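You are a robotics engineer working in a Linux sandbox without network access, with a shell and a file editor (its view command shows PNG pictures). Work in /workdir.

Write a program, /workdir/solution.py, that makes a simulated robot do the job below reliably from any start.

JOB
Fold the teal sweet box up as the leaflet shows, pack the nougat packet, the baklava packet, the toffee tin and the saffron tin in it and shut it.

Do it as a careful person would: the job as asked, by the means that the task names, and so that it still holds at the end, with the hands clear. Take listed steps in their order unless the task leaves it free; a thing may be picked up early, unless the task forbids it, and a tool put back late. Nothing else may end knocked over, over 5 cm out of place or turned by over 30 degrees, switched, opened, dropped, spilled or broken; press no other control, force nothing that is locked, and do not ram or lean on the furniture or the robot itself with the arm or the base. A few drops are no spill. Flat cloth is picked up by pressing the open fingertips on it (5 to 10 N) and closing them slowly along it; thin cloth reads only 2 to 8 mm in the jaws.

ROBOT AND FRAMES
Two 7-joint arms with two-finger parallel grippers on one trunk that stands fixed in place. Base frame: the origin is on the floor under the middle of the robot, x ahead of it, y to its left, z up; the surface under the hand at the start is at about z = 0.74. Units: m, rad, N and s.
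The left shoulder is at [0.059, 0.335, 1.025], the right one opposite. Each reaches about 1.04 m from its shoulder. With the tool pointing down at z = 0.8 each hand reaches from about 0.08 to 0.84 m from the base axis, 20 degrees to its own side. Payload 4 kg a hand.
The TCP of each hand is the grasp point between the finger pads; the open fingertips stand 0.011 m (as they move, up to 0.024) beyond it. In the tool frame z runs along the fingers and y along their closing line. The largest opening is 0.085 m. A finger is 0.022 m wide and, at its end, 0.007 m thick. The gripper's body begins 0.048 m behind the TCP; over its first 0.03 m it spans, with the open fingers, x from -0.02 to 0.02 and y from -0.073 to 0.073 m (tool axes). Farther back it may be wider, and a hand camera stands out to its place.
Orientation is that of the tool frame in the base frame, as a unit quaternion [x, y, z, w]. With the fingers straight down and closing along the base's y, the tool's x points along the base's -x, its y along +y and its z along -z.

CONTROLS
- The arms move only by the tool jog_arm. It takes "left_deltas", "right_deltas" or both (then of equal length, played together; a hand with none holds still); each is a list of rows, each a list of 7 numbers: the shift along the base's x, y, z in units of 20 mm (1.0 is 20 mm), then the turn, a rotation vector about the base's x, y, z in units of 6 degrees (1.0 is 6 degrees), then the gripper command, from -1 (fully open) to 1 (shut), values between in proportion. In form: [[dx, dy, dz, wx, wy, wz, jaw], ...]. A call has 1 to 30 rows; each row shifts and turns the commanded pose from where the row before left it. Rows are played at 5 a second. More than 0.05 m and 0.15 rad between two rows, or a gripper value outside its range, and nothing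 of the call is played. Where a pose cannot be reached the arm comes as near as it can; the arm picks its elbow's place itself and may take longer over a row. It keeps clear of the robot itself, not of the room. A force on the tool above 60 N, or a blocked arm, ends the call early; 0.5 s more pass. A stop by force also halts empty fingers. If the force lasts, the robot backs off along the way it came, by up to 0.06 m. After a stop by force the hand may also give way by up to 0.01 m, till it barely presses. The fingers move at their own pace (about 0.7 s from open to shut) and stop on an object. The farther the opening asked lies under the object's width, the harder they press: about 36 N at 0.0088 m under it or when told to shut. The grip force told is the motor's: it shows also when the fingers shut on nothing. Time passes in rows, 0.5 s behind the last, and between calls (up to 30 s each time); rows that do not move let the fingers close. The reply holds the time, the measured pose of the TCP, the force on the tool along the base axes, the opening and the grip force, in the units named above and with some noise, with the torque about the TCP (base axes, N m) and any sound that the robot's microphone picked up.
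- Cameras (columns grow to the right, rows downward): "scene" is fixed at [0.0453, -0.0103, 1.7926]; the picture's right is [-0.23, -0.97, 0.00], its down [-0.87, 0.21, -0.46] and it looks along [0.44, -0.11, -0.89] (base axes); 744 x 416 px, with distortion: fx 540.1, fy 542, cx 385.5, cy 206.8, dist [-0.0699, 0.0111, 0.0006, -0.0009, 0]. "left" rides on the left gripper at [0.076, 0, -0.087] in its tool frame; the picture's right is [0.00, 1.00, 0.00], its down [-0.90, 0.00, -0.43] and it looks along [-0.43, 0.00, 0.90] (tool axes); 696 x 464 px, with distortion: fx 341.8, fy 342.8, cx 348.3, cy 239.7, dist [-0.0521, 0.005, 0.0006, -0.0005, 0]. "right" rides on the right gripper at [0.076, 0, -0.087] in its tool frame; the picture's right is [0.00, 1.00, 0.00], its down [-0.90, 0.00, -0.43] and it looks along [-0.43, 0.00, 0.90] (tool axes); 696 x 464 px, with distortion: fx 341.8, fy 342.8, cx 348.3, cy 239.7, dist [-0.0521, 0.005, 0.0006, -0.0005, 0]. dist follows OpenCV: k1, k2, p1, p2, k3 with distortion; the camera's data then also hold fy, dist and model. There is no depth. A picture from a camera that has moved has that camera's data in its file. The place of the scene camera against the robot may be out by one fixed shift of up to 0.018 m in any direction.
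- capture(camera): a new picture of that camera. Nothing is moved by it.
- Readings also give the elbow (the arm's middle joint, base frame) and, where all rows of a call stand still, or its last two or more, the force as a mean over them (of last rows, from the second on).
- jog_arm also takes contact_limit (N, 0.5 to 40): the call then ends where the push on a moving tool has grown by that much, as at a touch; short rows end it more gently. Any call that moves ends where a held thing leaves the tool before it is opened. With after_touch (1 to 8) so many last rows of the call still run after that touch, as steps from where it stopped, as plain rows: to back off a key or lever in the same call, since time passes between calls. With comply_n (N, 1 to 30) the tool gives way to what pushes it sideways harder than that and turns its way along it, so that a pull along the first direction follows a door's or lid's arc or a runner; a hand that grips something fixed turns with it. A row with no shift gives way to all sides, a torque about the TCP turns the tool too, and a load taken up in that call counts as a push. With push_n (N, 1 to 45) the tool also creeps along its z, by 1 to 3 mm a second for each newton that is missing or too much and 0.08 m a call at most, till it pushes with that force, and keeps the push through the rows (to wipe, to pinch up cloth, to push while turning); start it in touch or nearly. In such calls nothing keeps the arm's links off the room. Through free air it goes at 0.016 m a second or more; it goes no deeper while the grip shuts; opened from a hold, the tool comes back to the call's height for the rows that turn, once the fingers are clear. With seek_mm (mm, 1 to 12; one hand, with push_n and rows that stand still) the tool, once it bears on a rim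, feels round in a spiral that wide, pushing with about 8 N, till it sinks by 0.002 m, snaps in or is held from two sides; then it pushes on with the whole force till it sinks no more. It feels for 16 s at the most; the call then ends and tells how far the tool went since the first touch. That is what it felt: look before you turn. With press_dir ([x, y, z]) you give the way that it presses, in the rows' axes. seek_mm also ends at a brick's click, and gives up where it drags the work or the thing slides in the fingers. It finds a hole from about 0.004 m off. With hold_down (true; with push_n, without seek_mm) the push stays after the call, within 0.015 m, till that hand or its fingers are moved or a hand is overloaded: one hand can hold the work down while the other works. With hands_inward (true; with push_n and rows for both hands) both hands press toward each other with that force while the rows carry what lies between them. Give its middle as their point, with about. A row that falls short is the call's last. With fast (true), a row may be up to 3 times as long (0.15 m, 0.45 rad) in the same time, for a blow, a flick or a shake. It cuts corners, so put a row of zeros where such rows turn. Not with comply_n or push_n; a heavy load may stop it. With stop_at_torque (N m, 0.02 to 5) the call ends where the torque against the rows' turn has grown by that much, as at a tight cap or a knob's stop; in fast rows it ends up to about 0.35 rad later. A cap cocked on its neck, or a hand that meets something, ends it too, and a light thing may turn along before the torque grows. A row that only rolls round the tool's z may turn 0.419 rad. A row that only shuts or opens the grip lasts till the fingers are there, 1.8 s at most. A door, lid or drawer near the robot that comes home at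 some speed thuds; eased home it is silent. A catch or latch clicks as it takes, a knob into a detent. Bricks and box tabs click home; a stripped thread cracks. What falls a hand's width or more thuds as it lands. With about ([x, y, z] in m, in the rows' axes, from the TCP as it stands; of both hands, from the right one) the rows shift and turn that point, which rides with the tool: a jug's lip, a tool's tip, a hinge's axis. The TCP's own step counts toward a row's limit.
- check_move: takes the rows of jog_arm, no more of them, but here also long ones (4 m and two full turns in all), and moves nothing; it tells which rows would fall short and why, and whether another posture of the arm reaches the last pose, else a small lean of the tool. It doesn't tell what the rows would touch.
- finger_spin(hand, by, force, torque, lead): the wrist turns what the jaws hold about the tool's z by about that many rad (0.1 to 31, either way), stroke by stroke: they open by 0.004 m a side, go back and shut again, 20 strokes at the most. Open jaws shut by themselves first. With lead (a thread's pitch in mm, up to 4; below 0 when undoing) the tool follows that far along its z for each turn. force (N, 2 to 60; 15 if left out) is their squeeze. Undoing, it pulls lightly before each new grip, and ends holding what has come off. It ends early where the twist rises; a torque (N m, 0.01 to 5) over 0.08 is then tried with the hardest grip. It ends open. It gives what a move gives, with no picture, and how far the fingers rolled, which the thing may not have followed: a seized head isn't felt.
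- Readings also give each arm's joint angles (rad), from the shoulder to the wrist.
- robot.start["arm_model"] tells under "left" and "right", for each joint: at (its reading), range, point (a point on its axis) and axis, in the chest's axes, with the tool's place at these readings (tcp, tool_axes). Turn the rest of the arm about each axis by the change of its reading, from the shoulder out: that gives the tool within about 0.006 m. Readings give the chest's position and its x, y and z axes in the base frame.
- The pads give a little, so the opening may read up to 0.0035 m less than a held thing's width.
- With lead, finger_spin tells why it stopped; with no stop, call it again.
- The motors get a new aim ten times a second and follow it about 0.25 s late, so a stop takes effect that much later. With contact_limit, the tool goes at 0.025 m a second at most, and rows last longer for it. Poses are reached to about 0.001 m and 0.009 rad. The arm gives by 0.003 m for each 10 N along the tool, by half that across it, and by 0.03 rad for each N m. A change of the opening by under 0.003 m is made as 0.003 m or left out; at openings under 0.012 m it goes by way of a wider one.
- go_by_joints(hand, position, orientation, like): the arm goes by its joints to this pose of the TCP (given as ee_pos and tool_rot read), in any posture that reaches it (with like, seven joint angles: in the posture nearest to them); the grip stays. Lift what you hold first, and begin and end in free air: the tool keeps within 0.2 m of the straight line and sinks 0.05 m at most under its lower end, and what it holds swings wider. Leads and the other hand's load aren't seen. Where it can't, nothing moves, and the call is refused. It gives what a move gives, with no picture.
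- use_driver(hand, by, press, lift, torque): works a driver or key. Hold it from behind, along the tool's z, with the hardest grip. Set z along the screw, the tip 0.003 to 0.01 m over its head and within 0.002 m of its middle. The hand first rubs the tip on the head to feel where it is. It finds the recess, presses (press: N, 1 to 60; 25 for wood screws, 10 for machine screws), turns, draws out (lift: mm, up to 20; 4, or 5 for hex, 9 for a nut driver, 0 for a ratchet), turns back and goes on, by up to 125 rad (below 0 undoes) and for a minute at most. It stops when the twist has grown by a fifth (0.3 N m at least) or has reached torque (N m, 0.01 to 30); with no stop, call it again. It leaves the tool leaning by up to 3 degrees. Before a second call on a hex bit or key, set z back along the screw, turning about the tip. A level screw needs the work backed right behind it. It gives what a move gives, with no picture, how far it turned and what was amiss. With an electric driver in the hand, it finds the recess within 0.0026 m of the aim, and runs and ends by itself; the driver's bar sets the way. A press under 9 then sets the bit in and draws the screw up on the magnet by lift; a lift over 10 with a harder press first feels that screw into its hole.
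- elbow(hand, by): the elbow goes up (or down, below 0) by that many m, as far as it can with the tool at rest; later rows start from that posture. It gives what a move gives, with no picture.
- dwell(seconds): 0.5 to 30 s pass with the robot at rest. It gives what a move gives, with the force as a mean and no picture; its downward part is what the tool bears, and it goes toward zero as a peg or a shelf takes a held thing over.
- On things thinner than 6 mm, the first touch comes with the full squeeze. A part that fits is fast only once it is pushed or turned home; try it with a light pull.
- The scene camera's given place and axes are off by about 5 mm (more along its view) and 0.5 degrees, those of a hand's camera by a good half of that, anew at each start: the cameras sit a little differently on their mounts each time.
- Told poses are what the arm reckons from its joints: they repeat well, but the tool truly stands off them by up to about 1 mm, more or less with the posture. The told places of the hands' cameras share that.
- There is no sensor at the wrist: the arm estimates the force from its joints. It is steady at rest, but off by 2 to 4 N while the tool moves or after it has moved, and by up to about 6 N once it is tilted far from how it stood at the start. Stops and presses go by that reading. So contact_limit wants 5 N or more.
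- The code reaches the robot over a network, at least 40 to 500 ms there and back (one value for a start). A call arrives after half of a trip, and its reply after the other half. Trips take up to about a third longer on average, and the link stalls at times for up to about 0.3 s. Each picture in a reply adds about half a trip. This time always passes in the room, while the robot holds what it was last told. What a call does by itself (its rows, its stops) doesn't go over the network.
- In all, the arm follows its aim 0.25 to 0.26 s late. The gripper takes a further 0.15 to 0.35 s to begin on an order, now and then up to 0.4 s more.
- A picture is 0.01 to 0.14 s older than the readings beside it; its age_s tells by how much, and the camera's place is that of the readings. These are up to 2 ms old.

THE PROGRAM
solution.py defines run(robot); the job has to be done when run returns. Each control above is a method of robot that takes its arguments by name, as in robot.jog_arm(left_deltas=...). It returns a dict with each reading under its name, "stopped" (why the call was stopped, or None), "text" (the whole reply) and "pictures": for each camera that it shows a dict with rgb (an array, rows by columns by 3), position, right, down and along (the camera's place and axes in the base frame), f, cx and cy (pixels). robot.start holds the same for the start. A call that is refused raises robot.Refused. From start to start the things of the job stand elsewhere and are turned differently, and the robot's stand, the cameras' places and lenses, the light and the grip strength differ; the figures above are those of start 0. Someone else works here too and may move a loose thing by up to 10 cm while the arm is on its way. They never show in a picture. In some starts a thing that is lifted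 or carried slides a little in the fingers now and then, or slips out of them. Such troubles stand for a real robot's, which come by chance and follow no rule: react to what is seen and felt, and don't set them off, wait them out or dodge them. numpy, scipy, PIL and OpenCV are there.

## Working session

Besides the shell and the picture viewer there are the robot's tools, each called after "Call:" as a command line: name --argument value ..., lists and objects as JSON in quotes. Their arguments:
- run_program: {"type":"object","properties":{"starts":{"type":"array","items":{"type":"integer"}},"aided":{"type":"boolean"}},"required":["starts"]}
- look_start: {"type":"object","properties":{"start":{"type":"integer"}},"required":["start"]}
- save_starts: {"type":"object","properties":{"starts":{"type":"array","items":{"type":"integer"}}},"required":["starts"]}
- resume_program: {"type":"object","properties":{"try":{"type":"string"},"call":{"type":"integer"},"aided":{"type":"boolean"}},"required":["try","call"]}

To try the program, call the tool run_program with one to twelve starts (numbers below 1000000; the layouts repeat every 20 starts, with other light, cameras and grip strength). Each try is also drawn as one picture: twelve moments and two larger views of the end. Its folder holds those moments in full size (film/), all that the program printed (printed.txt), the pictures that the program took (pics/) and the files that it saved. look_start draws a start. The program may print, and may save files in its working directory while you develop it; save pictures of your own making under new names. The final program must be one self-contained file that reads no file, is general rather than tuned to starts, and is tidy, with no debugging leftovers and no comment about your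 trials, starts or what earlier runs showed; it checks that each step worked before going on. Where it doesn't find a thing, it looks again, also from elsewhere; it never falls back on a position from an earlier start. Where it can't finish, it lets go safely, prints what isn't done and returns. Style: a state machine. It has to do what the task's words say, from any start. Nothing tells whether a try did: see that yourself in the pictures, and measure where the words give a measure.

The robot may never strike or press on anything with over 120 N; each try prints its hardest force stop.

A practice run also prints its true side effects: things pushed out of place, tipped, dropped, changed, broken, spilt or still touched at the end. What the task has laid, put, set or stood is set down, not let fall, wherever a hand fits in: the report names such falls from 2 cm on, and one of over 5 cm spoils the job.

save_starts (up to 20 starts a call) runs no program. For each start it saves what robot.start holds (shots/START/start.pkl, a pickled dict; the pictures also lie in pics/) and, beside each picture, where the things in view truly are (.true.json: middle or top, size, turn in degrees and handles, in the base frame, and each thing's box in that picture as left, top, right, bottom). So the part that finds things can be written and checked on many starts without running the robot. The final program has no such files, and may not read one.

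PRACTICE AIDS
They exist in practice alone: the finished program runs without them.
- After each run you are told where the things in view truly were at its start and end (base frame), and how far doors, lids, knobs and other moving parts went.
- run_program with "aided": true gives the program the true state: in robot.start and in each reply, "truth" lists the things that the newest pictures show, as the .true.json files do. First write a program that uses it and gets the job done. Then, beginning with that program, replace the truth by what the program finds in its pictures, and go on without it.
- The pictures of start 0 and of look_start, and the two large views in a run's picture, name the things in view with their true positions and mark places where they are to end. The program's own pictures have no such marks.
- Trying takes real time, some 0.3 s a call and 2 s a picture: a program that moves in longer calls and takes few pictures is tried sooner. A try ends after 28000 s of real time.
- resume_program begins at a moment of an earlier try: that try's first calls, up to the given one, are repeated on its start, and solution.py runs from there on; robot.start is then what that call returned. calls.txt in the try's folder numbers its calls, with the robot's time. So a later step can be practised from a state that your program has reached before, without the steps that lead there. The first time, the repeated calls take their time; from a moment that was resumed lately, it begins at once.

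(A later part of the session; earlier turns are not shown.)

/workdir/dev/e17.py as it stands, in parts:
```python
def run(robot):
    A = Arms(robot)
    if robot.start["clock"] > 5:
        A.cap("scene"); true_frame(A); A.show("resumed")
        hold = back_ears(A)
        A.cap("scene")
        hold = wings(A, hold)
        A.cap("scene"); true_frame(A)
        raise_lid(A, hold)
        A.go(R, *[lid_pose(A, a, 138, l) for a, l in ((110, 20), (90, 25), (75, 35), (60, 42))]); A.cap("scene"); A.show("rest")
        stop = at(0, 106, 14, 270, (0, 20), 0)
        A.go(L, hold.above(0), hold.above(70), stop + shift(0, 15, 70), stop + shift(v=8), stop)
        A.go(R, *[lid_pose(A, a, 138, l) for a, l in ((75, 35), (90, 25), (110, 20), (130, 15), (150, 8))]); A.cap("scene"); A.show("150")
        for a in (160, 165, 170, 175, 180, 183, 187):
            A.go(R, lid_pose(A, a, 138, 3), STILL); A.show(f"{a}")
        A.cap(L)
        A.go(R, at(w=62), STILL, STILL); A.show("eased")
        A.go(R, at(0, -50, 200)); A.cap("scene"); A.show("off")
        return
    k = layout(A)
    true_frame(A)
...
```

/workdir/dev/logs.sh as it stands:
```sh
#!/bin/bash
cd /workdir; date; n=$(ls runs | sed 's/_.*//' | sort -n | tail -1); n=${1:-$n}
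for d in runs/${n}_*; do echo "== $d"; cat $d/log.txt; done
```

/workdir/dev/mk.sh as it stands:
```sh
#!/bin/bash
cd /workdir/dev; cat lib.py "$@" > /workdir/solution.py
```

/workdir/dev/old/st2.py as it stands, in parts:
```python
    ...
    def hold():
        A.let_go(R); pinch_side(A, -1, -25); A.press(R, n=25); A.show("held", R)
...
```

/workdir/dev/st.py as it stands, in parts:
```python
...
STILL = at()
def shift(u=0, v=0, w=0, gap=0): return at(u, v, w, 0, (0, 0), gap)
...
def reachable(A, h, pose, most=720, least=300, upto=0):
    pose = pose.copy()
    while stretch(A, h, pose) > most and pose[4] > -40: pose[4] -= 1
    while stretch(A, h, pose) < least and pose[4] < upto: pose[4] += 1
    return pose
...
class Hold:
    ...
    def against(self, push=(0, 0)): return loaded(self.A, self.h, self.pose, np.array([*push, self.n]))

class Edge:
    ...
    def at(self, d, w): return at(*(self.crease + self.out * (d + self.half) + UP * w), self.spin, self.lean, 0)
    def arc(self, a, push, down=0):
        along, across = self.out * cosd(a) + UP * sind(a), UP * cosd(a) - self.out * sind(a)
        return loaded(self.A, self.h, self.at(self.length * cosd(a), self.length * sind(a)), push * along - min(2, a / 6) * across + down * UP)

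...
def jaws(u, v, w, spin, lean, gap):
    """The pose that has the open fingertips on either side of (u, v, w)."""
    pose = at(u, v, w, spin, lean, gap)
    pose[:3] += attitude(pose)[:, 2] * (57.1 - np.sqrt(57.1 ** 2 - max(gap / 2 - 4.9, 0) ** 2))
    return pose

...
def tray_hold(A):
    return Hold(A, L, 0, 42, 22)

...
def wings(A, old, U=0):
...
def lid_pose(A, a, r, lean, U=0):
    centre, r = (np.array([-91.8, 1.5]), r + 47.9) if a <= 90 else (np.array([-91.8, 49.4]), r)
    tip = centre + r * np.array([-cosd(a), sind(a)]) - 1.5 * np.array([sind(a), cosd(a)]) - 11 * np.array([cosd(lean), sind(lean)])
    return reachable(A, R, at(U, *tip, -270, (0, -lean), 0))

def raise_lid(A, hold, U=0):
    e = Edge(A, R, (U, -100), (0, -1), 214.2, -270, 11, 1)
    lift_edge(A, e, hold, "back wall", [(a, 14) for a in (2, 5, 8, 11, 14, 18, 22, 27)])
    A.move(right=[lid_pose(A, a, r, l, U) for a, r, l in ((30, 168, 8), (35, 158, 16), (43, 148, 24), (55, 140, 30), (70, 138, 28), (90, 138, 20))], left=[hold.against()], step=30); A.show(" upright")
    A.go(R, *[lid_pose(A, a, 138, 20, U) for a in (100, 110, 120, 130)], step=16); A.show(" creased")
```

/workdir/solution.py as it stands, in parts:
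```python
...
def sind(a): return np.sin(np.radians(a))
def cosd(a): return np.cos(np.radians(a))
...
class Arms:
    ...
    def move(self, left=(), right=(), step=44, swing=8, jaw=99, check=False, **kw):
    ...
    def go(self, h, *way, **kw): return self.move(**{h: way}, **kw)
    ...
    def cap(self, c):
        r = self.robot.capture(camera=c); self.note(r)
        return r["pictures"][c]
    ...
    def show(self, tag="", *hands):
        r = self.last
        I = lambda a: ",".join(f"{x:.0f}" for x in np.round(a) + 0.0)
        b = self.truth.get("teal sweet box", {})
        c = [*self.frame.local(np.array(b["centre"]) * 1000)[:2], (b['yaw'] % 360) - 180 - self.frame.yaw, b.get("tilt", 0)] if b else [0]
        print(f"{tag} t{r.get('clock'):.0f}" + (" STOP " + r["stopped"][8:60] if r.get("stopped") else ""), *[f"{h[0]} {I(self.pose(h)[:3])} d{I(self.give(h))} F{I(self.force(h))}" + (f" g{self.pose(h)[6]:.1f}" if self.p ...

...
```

Call:
resume_program --try "019_start2" --call 66 --aided true

```text
start 2: the program ran to its end; ended at 237 s after 46 calls; force stops 0; side effects: none; picture: runs/021_start2/film.png
truly, at the start (base frame, m): teal sweet box middle [0.506, 0.046, 0.745], turned -179.0 degrees; nougat packet middle [0.618, 0.392, 0.752], turned 2.0 degrees; teal sweet box inside top [0.506, 0.045, 0.747], turned -179.0 degrees; baklava packet middle [0.38, -0.351, 0.754], turned 83.0 degrees; toffee tin middle [0.375, 0.328, 0.753], turned -130.0 degrees; saffron tin middle [0.642, -0.374, 0.753], turned 72.0 degrees; teal sweet box wall top middle [0.503, 0.19, 0.745], turned to -0.0 degrees (shut 90.0, open 0.0); teal sweet box inner wall middle [0.503, 0.217, 0.745], turned to 0.0 degrees (shut 90.0, open 0.0);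 teal sweet box front wall middle [0.504, 0.162, 0.745], turned to -0.0 degrees (shut 90.0, open 0.0); teal sweet box lid middle [0.511, -0.18, 0.745], turned to 0.0 degrees (shut 90.0, open 0.0); teal sweet box left front ear middle [0.624, 0.166, 0.745], turned to -0.0 degrees (shut 90.0, open 0.0); teal sweet box right front ear middle [0.383, 0.161, 0.745], turned to -0.0 degrees (shut 90.0, open 0.0); teal sweet box lid flap middle [0.513, -0.286, 0.745], turned to 0.0 degrees (shut 90.0, open 0.0); teal sweet box right lid wing middle [0.4, -0.185, 0.745], turned to 0.0 degrees (shut 90.0, open 0.0); teal sweet box left lid wing middle [0.621, -0.181, 0.745], turned to 0.0 degrees (shut 90.0, open 0.0); teal sweet box back wall middle [0.508, -0.069, 0.745], turned to -0.0 degrees (shut 90.0, open 0.0)
truly, at the end (base frame, m): teal sweet box middle [0.514, 0.048, 0.745], turned -179.0 degrees; nougat packet middle [0.618, 0.393, 0.752], turned 1.0 degrees; teal sweet box inside top [0.514, 0.046, 0.747], turned -179.0 degrees; baklava packet middle [0.38, -0.351, 0.754], turned 83.0 degrees; toffee tin middle [0.376, 0.329, 0.753], turned -130.0 degrees; saffron tin middle [0.642, -0.373, 0.753], turned 72.0 degrees; teal sweet box front wall middle [0.513, 0.14, 0.77], turned to 89.4 degrees (shut 90.0, open 0.0); teal sweet box wall top middle [0.513, 0.137, 0.794], turned to 88.5 degrees (shut 90.0, open 0.0); teal sweet box inner wall middle [0.513, 0.133, 0.77], turned to 90.6 degrees (shut 90.0, open 0.0); teal sweet box right front ear middle [0.445, 0.136, 0.77], turned to 89.6 degrees (shut 90.0, open 0.0); teal sweet box left front ear middle [0.58, 0.137, 0.77], turned to 89.6 degrees (shut 90.0, open 0.0); teal sweet box right side middle [0.417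, 0.047, 0.77], turned to 89.1 degrees (shut 90.0, open 0.0); teal sweet box left side middle [0.61, 0.049, 0.77], turned to 89.1 degrees (shut 90.0, open 0.0); grey work mat middle [0.507, -0.013, 0.742], turned -89.0 degrees; teal sweet box right back ear middle [0.444, -0.041, 0.77], turned to 90.1 degrees (shut 90.0, open 0.0); teal sweet box left back ear middle [0.584, -0.039, 0.77], turned to 89.9 degrees (shut 90.0, open 0.0)
truly, parts that move: teal sweet box wall top turns from 90 (shut) to 0 (open) degrees: -0 at the start, -0 to 88.5 on the way, 88.5 at the end; teal sweet box inner wall turns from 90 (shut) to 0 (open) degrees: 0 at the start, 0 to 107.7 on the way, 90.6 at the end; teal sweet box front wall turns from 90 (shut) to 0 (open) degrees: -0 at the start, -0 to 90.5 on the way, 89.4 at the end; teal sweet box lid turns from 90 (shut) to 0 (open) degrees: 0 at the start, -0.2 to 83.6 on the way, 32.3 at the end; teal sweet box left front ear turns from 90 (shut) to 0 (open) degrees: -0 at the start, -0 to 90 on the way, 89.6 at the end; teal sweet box right front ear turns from 90 (shut) to 0 (open) degrees: -0 at the start, -0 to 89.6 on the way, 89.6 at the end; teal sweet box lid flap turns from 90 (shut) to 0 (open) degrees: 0 at the start, 0 to 172 on the way, 92.1 at the end; teal sweet box right lid wing turns from 90 (shut) to 0 (open) degrees: 0 at the start, 0 to 172 on the way, 91.5 at the end
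```

```bash
cd /workdir/dev; ./logs.sh
```

```text
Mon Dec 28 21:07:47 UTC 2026
== runs/021_start2
resumed t136 l 90,90,110 d0,0,0 F0,1,0 r -61,89,67 d0,0,0 F1,-2,-2 g26.4 wt=88 iw=91 fw=89 lfe=90 rs=89 ls=89 
tray t143 l -3,43,6 d4,-3,17 F-3,-1,32 r -131,-140,110 d-1,0,0 F-1,0,-1  
back ear -1 t147 r -78,-52,24 d5,-3,0 F8,-5,-2 rbe=172 
 off t148 r -63,-116,75 d-1,0,0 F2,0,-2 rbe=90 
back ear 1 t153 r 80,-50,24 d-4,-1,0 F-6,-4,0 lbe=172 
 off t155 r 62,-116,75 d-1,-1,0 F0,-1,-2 lbe=90 
near wing z0 -0.5 give 0.7 t165 l 45,-228,6 d10,-6,24 F8,-5,25 r -130,-258,23 d-1,0,-1 F1,0,-2 rlw=4 
near wing z0 -0.1 give 6.5 t171 l 44,-228,6 d10,-6,24 F7,-4,26 r -136,-258,21 d-7,0,-3 F-8,2,-3 rlw=36 
 over t175 r -75,-257,6 d-3,1,6 F-9,0,16 rlw=172 
far wing z0 -0.5 give 7.0 t184 l -46,-228,7 d3,-7,21 F-1,-1,28 r 134,-260,24 d7,-1,6 F13,-2,0 rlw=92 llw=37 
 over t188 r 75,-258,6 d3,0,7 F5,-1,5 llw=172 
flap z0 -0.6 give 8.8 t198 l 1,-204,6 d8,-2,21 F2,2,28 r -2,-357,22 d0,-9,1 F1,-14,1 llw=90 lf=33 
 over t201 r -1,-296,6 d-1,-3,6 F-4,-8,15 lf=172 
flap off t205 r -2,-333,70 d-2,0,0 F0,1,-2 lf=92 box0,3,0,0
back wall z0 -0.6 give 5.4 t210 l 0,40,6 d7,-1,16 F4,0,27 r -1,-300,95 d0,-5,0 F0,-9,0 l=24 lf=95 
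 upright t213 l 0,40,6 d7,-5,17 F5,-3,28 r -2,-104,184 d-2,0,0 F2,-2,0 l=84 lf=92 
 creased t216 l 0,40,6 d7,-5,17 F5,-3,28 r -2,-14,152 d-2,1,0 F0,-2,-1  
rest t218 l 0,40,6 d7,-5,17 F5,-2,28 r -2,-194,154 d-2,0,0 F0,0,-1 l=32 
150 t224 l 0,106,14 d0,0,0 F0,1,-1 r -2,16,118 d-2,0,0 F1,-2,-1  
160 t226 l 0,106,14 d0,0,0 F0,0,-1 r -2,27,98 d-2,0,0 F2,1,0  
165 t227 l 0,106,14 d0,0,0 F-1,0,-1 r -2,30,86 d-2,0,0 F1,0,-1  
170 t228 l 0,106,14 d0,0,0 F-1,1,-1 r -2,33,74 d-2,0,0 F2,0,0  
175 t230 l 0,106,14 d0,0,0 F0,1,-1 r -2,35,62 d-2,1,0 F1,-1,-2  
180 t231 l 0,106,14 d0,0,0 F0,1,-1 r -1,35,50 d-1,0,0 F-1,0,1  
183 t232 l 0,106,14 d0,0,0 F-1,1,-1 r -2,35,43 d-2,0,0 F0,0,1  
187 t233 l 0,106,14 d0,0,0 F0,0,-1 r -2,34,34 d-2,0,0 F-1,0,-1  
eased t235 l 0,106,14 d0,0,0 F0,1,-1 r -1,35,62 d-1,0,0 F-1,1,-1  
off t237 l 0,106,14 d0,0,0 F-1,0,-1 r -1,-50,201 d-1,0,1 F0,0,-1  
```

View /workdir/runs/021_start2/film.png

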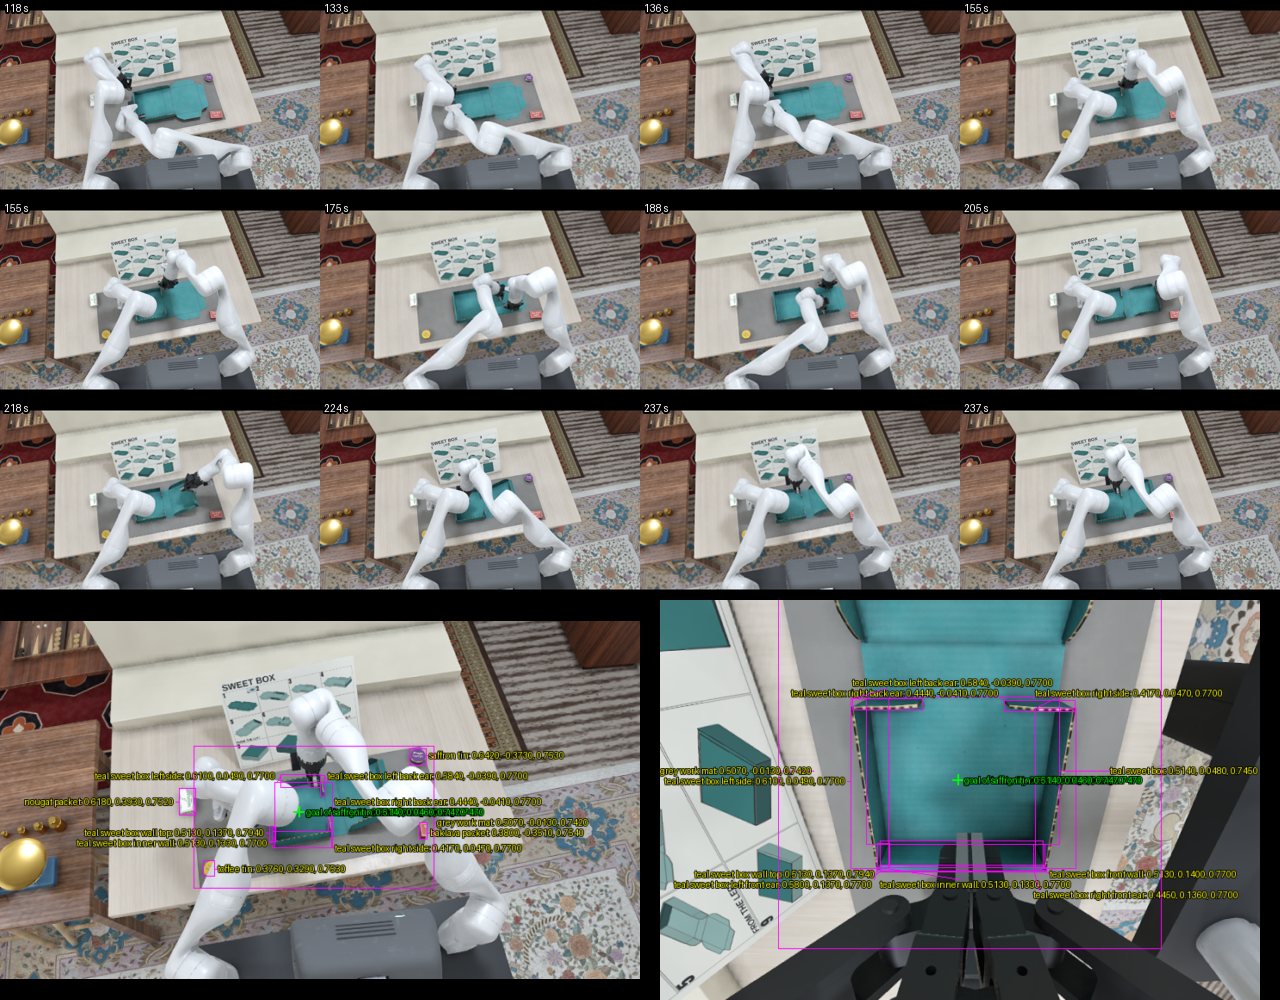

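```bash
cd /workdir/runs/021_start2; tail -24 calls.txt; grep -o "'teal sweet box back wall': [-0-9.]*" joints.txt | tail -22 | tr '\n' ' ' | sed "s/'teal sweet box back wall'://g"; ls pics; cat printed.txt | head -5
```

```text
89 197.8 s jog_arm
90 201.4 s jog_arm
91 204.6 s jog_arm
92 204.9 s capture
93 206.9 s jog_arm
94 210.0 s jog_arm
95 213.2 s jog_arm
96 215.6 s jog_arm
97 218.0 s jog_arm
98 218.3 s capture
99 220.9 s jog_arm
100 223.7 s jog_arm
101 224.0 s capture
102 225.8 s jog_arm
103 227.2 s jog_arm
104 228.3 s jog_arm
105 229.5 s jog_arm
106 230.7 s jog_arm
107 232.0 s jog_arm
108 233.2 s jog_arm
109 233.5 s capture
110 235.1 s jog_arm
111 236.7 s jog_arm
112 237.0 s capture
 -0.1  -0.0  -0.0  -0.0  -0.0  -0.1  -0.0  -0.0  -0.0  -0.0  -0.0  0.0  -0.0  -0.0  -0.0  -0.0  -0.0  -0.0  -0.0  -0.0  -0.0  -0.0 091_right.json
091_right.png
092_scene.json
092_scene.png
102_scene.json
102_scene.png
123_scene.json
123_scene.png
130_scene.json
130_scene.png
133_scene.json
133_scene.png
141_left.json
141_left.png
145_scene.json
145_scene.png
```

```bash
cd /workdir/dev
python3 - <<'E'
s=open('st.py').read()
a=s.index('def raise_lid')
s=s[:a]+'''def lid_end(a, beyond=0): return np.array([-91.8, 1.5]) + (220.9 + beyond) * np.array([-cosd(a), sind(a)])

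def wedge_pose(A, a, U=0, lean=30):
    corner = lid_end(a, 1.5) + 25 * np.array([sind(lean), -cosd(lean)])
    return reachable(A, R, at(U, *(corner - 11 * np.array([cosd(lean), sind(lean)])), -270, (0, -lean), 0))

def raise_lid(A, hold, U=0):
    def flap(a, pull=0, gap=0):
        lean = 0.55 * a
        return reachable(A, R, jaws(U, *(lid_end(a, pull) + 15 * np.array([sind(lean), cosd(lean)])), -180, (0, lean), gap))
    A.move(right=[flap(0, gap=34) + shift(w=55), flap(0, gap=34), flap(0, gap=8), flap(0), STILL, STILL], left=[hold.against()], jaw=20); A.show("pinch flap")
    A.go(R, *[flap(a, p) for a, p in ((4, 1), (10, 3), (18, 4), (26, 4), (33, 3), (38, 2))], step=24); A.show(" lifted")
    A.go(R, flap(26), flap(15), flap(15, gap=30), STILL, STILL, flap(15, gap=30) + shift(0, 6, 48)); A.show(" let go", R)
    start = wedge_pose(A, 11, U) + shift(v=-22)
    A.go(R, at(v=-340, spin=-270, lean=(0, 0), gap=0), start + shift(0, -15, 60), start, *[wedge_pose(A, a, U) for a in (13, 22, 33, 46, 60)], lid_pose(A, 75, 148, 28, U), lid_pose(A, 90, 148, 22, U)); A.show(" upright")
    A.go(R, *[lid_pose(A, a, 148, 20, U) for a in (100, 110, 120, 130)], step=16); A.show(" creased")
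'''
open('st.py','w').write(s)
s=open('e17.py').read()
a=s.index('        hold = back_ears'); b=s.index('        raise_lid')
s=s[:a]+'        hold = tray_hold(A); A.cap(L)\n'+s[b:].replace('138','148').replace('A.cap("scene"); A.show("150")','A.cap(L); A.show("150")')
open('e17.py','w').write(s)
E
./mk.sh st.py e17.py; sed -i 's/robot.start\["clock"\] > 5/True/' ../solution.py; python3 fake.py 2; ./mk.sh st.py e17.py
```

```text
2 ok 41.8 18
```

Call:
resume_program --try "021_start2" --call 91 --aided true

```text
start 2: the program ran to its end; ended at 249 s after 23 calls; force stops 0; side effects: none; picture: runs/022_start2/film.png
truly, at the start (base frame, m): teal sweet box middle [0.506, 0.046, 0.745], turned -179.0 degrees; nougat packet middle [0.618, 0.392, 0.752], turned 2.0 degrees; teal sweet box inside top [0.506, 0.045, 0.747], turned -179.0 degrees; baklava packet middle [0.38, -0.351, 0.754], turned 83.0 degrees; toffee tin middle [0.375, 0.328, 0.753], turned -130.0 degrees; saffron tin middle [0.642, -0.374, 0.753], turned 72.0 degrees; teal sweet box wall top middle [0.503, 0.19, 0.745], turned to -0.0 degrees (shut 90.0, open 0.0); teal sweet box inner wall middle [0.503, 0.217, 0.745], turned to 0.0 degrees (shut 90.0, open 0.0); teal sweet box front wall middle [0.504, 0.162, 0.745], turned to -0.0 degrees (shut 90.0, open 0.0); teal sweet box lid middle [0.511, -0.18, 0.745], turned to 0.0 degrees (shut 90.0, open 0.0); teal sweet box left front ear middle [0.624, 0.166, 0.745], turned to -0.0 degrees (shut 90.0, open 0.0); teal sweet box right front ear middle [0.383, 0.161, 0.745], turned to -0.0 degrees (shut 90.0, open 0.0); teal sweet box lid flap middle [0.513, -0.286, 0.745], turned to 0.0 degrees (shut 90.0, open 0.0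); teal sweet box right lid wing middle [0.4, -0.185, 0.745], turned to 0.0 degrees (shut 90.0, open 0.0); teal sweet box left lid wing middle [0.621, -0.181, 0.745], turned to 0.0 degrees (shut 90.0, open 0.0); teal sweet box back wall middle [0.508, -0.069, 0.745], turned to -0.0 degrees (shut 90.0, open 0.0)
truly, at the end (base frame, m): teal sweet box middle [0.513, 0.048, 0.745], turned -179.0 degrees; nougat packet middle [0.618, 0.393, 0.752], turned 1.0 degrees; teal sweet box inside top [0.513, 0.047, 0.747], turned -179.0 degrees; baklava packet middle [0.38, -0.351, 0.754], turned 83.0 degrees; toffee tin middle [0.375, 0.329, 0.753], turned -130.0 degrees; saffron tin middle [0.642, -0.373, 0.753], turned 72.0 degrees; teal sweet box front wall middle [0.512, 0.14, 0.77], turned to 89.4 degrees (shut 90.0, open 0.0); teal sweet box wall top middle [0.512, 0.137, 0.794], turned to 88.5 degrees (shut 90.0, open 0.0); teal sweet box inner wall middle [0.512, 0.133, 0.77], turned to 90.7 degrees (shut 90.0, open 0.0); teal sweet box right front ear middle [0.445, 0.136, 0.77], turned to 89.6 degrees (shut 90.0, open 0.0); teal sweet box left front ear middle [0.58, 0.137, 0.77], turned to 89.6 degrees (shut 90.0, open 0.0); teal sweet box right side middle [0.416, 0.047, 0.77], turned to 89.1 degrees (shut 90.0, open 0.0); teal sweet box left side middle [0.61, 0.049, 0.77], turned to 89.1 degrees (shut 90.0, open 0.0); grey work mat middle [0.507, -0.013, 0.742], turned -89.0 degrees; teal sweet box left back ear middle [0.584, -0.039, 0.77], turned to 89.9 degrees (shut 90.0, open 0.0); teal sweet box right back ear middle [0.444, -0.04, 0.77], turned to 90.1 degrees (shut 90.0, open 0.0)
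truly, parts that move: teal sweet box wall top turns from 90 (shut) to 0 (open) degrees: -0 at the start, -0 to 88.5 on the way, 88.5 at the end; teal sweet box inner wall turns from 90 (shut) to 0 (open) degrees: 0 at the start, 0 to 90.7 on the way, 90.7 at the end; teal sweet box front wall turns from 90 (shut) to 0 (open) degrees: -0 at the start, -0 to 89.4 on the way, 89.4 at the end; teal sweet box lid turns from 90 (shut) to 0 (open) degrees: 0 at the start, -1.3 to 9.8 on the way, -0.6 at the end; teal sweet box left front ear turns from 90 (shut) to 0 (open) degrees: -0 at the start, -0 to 89.6 on the way, 89.6 at the end; teal sweet box right front ear turns from 90 (shut) to 0 (open) degrees: -0 at the start, -0 to 89.6 on the way, 89.6 at the end; teal sweet box lid flap turns from 90 (shut) to 0 (open) degrees: 0 at the start, 0 to 172 on the way, 91.8 at the end; teal sweet box right lid wing turns from 90 (shut) to 0 (open) degrees: 0 at the start, 0 to 172 on the way, 91.5 at the end
```

```bash
cd /workdir/dev; ./logs.sh
```

```text
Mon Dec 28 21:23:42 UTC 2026
== runs/022_start2
resumed t205 l 1,40,7 d0,0,0 F0,0,0 r -3,-336,70 d0,0,0 F0,1,-2 iw=91 fw=89 wt=88 lf=92 lfe=90 ls=89 rs=89 lbe=90 rbe=90 
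pinch flap t212 l 0,40,6 d7,-5,17 F5,-4,28 r 0,-313,17 d0,-1,0 F0,0,-3 g3.2 lf=90 rlw=92 llw=90 
 lifted t214 l 0,40,6 d7,-5,17 F5,-4,28 r -1,-260,152 d-1,2,0 F2,1,-6 g3.2 lf=70 l=10 
 let go t218 r -1,-297,121 d-1,0,1 F1,-2,-2 g30.0 lf=83 l=-1 
 upright t224 l 0,40,6 d7,-5,17 F3,-3,28 r 0,-104,192 d0,-1,-1 F-1,-2,-1 bw=8 
 creased t226 l -1,40,6 d7,-5,17 F3,-3,28 r 0,-9,159 d0,-1,-1 F1,0,0  
rest t229 l -1,40,6 d7,-5,17 F3,-2,29 r 0,-199,163 d0,0,0 F0,0,-1 lf=92 
150 t235 l 0,105,14 d0,-1,0 F0,0,0 r 1,24,122 d1,0,-1 F-1,0,0  
160 t237 l 0,105,14 d0,-1,0 F-1,1,0 r 0,35,101 d0,-1,0 F0,0,0  
165 t238 l 0,105,14 d0,-1,0 F-1,1,0 r 0,39,88 d0,-1,0 F-1,-1,-2  
170 t239 l 0,105,14 d0,-1,0 F-1,1,0 r 0,42,76 d0,-1,0 F0,-1,0  
175 t241 l 0,105,14 d0,-1,0 F-1,1,0 r 0,44,62 d0,-1,-1 F2,0,-1  
180 t242 l 0,105,14 d0,-1,0 F-1,1,0 r 1,45,50 d1,-1,0 F0,-2,-1  
183 t243 l 0,105,14 d0,-1,0 F-1,1,0 r 1,45,42 d1,-1,0 F-1,-1,-1  
187 t244 l 0,105,14 d0,-1,0 F-1,1,0 r 1,43,32 d1,-1,-1 F0,-1,0  
eased t246 l 0,105,14 d0,-1,0 F-1,1,0 r 0,44,62 d0,0,0 F1,0,-1  
off t248 l 0,105,14 d0,-1,0 F-1,1,0 r 1,-50,198 d1,0,-2 F-1,-1,0  
```

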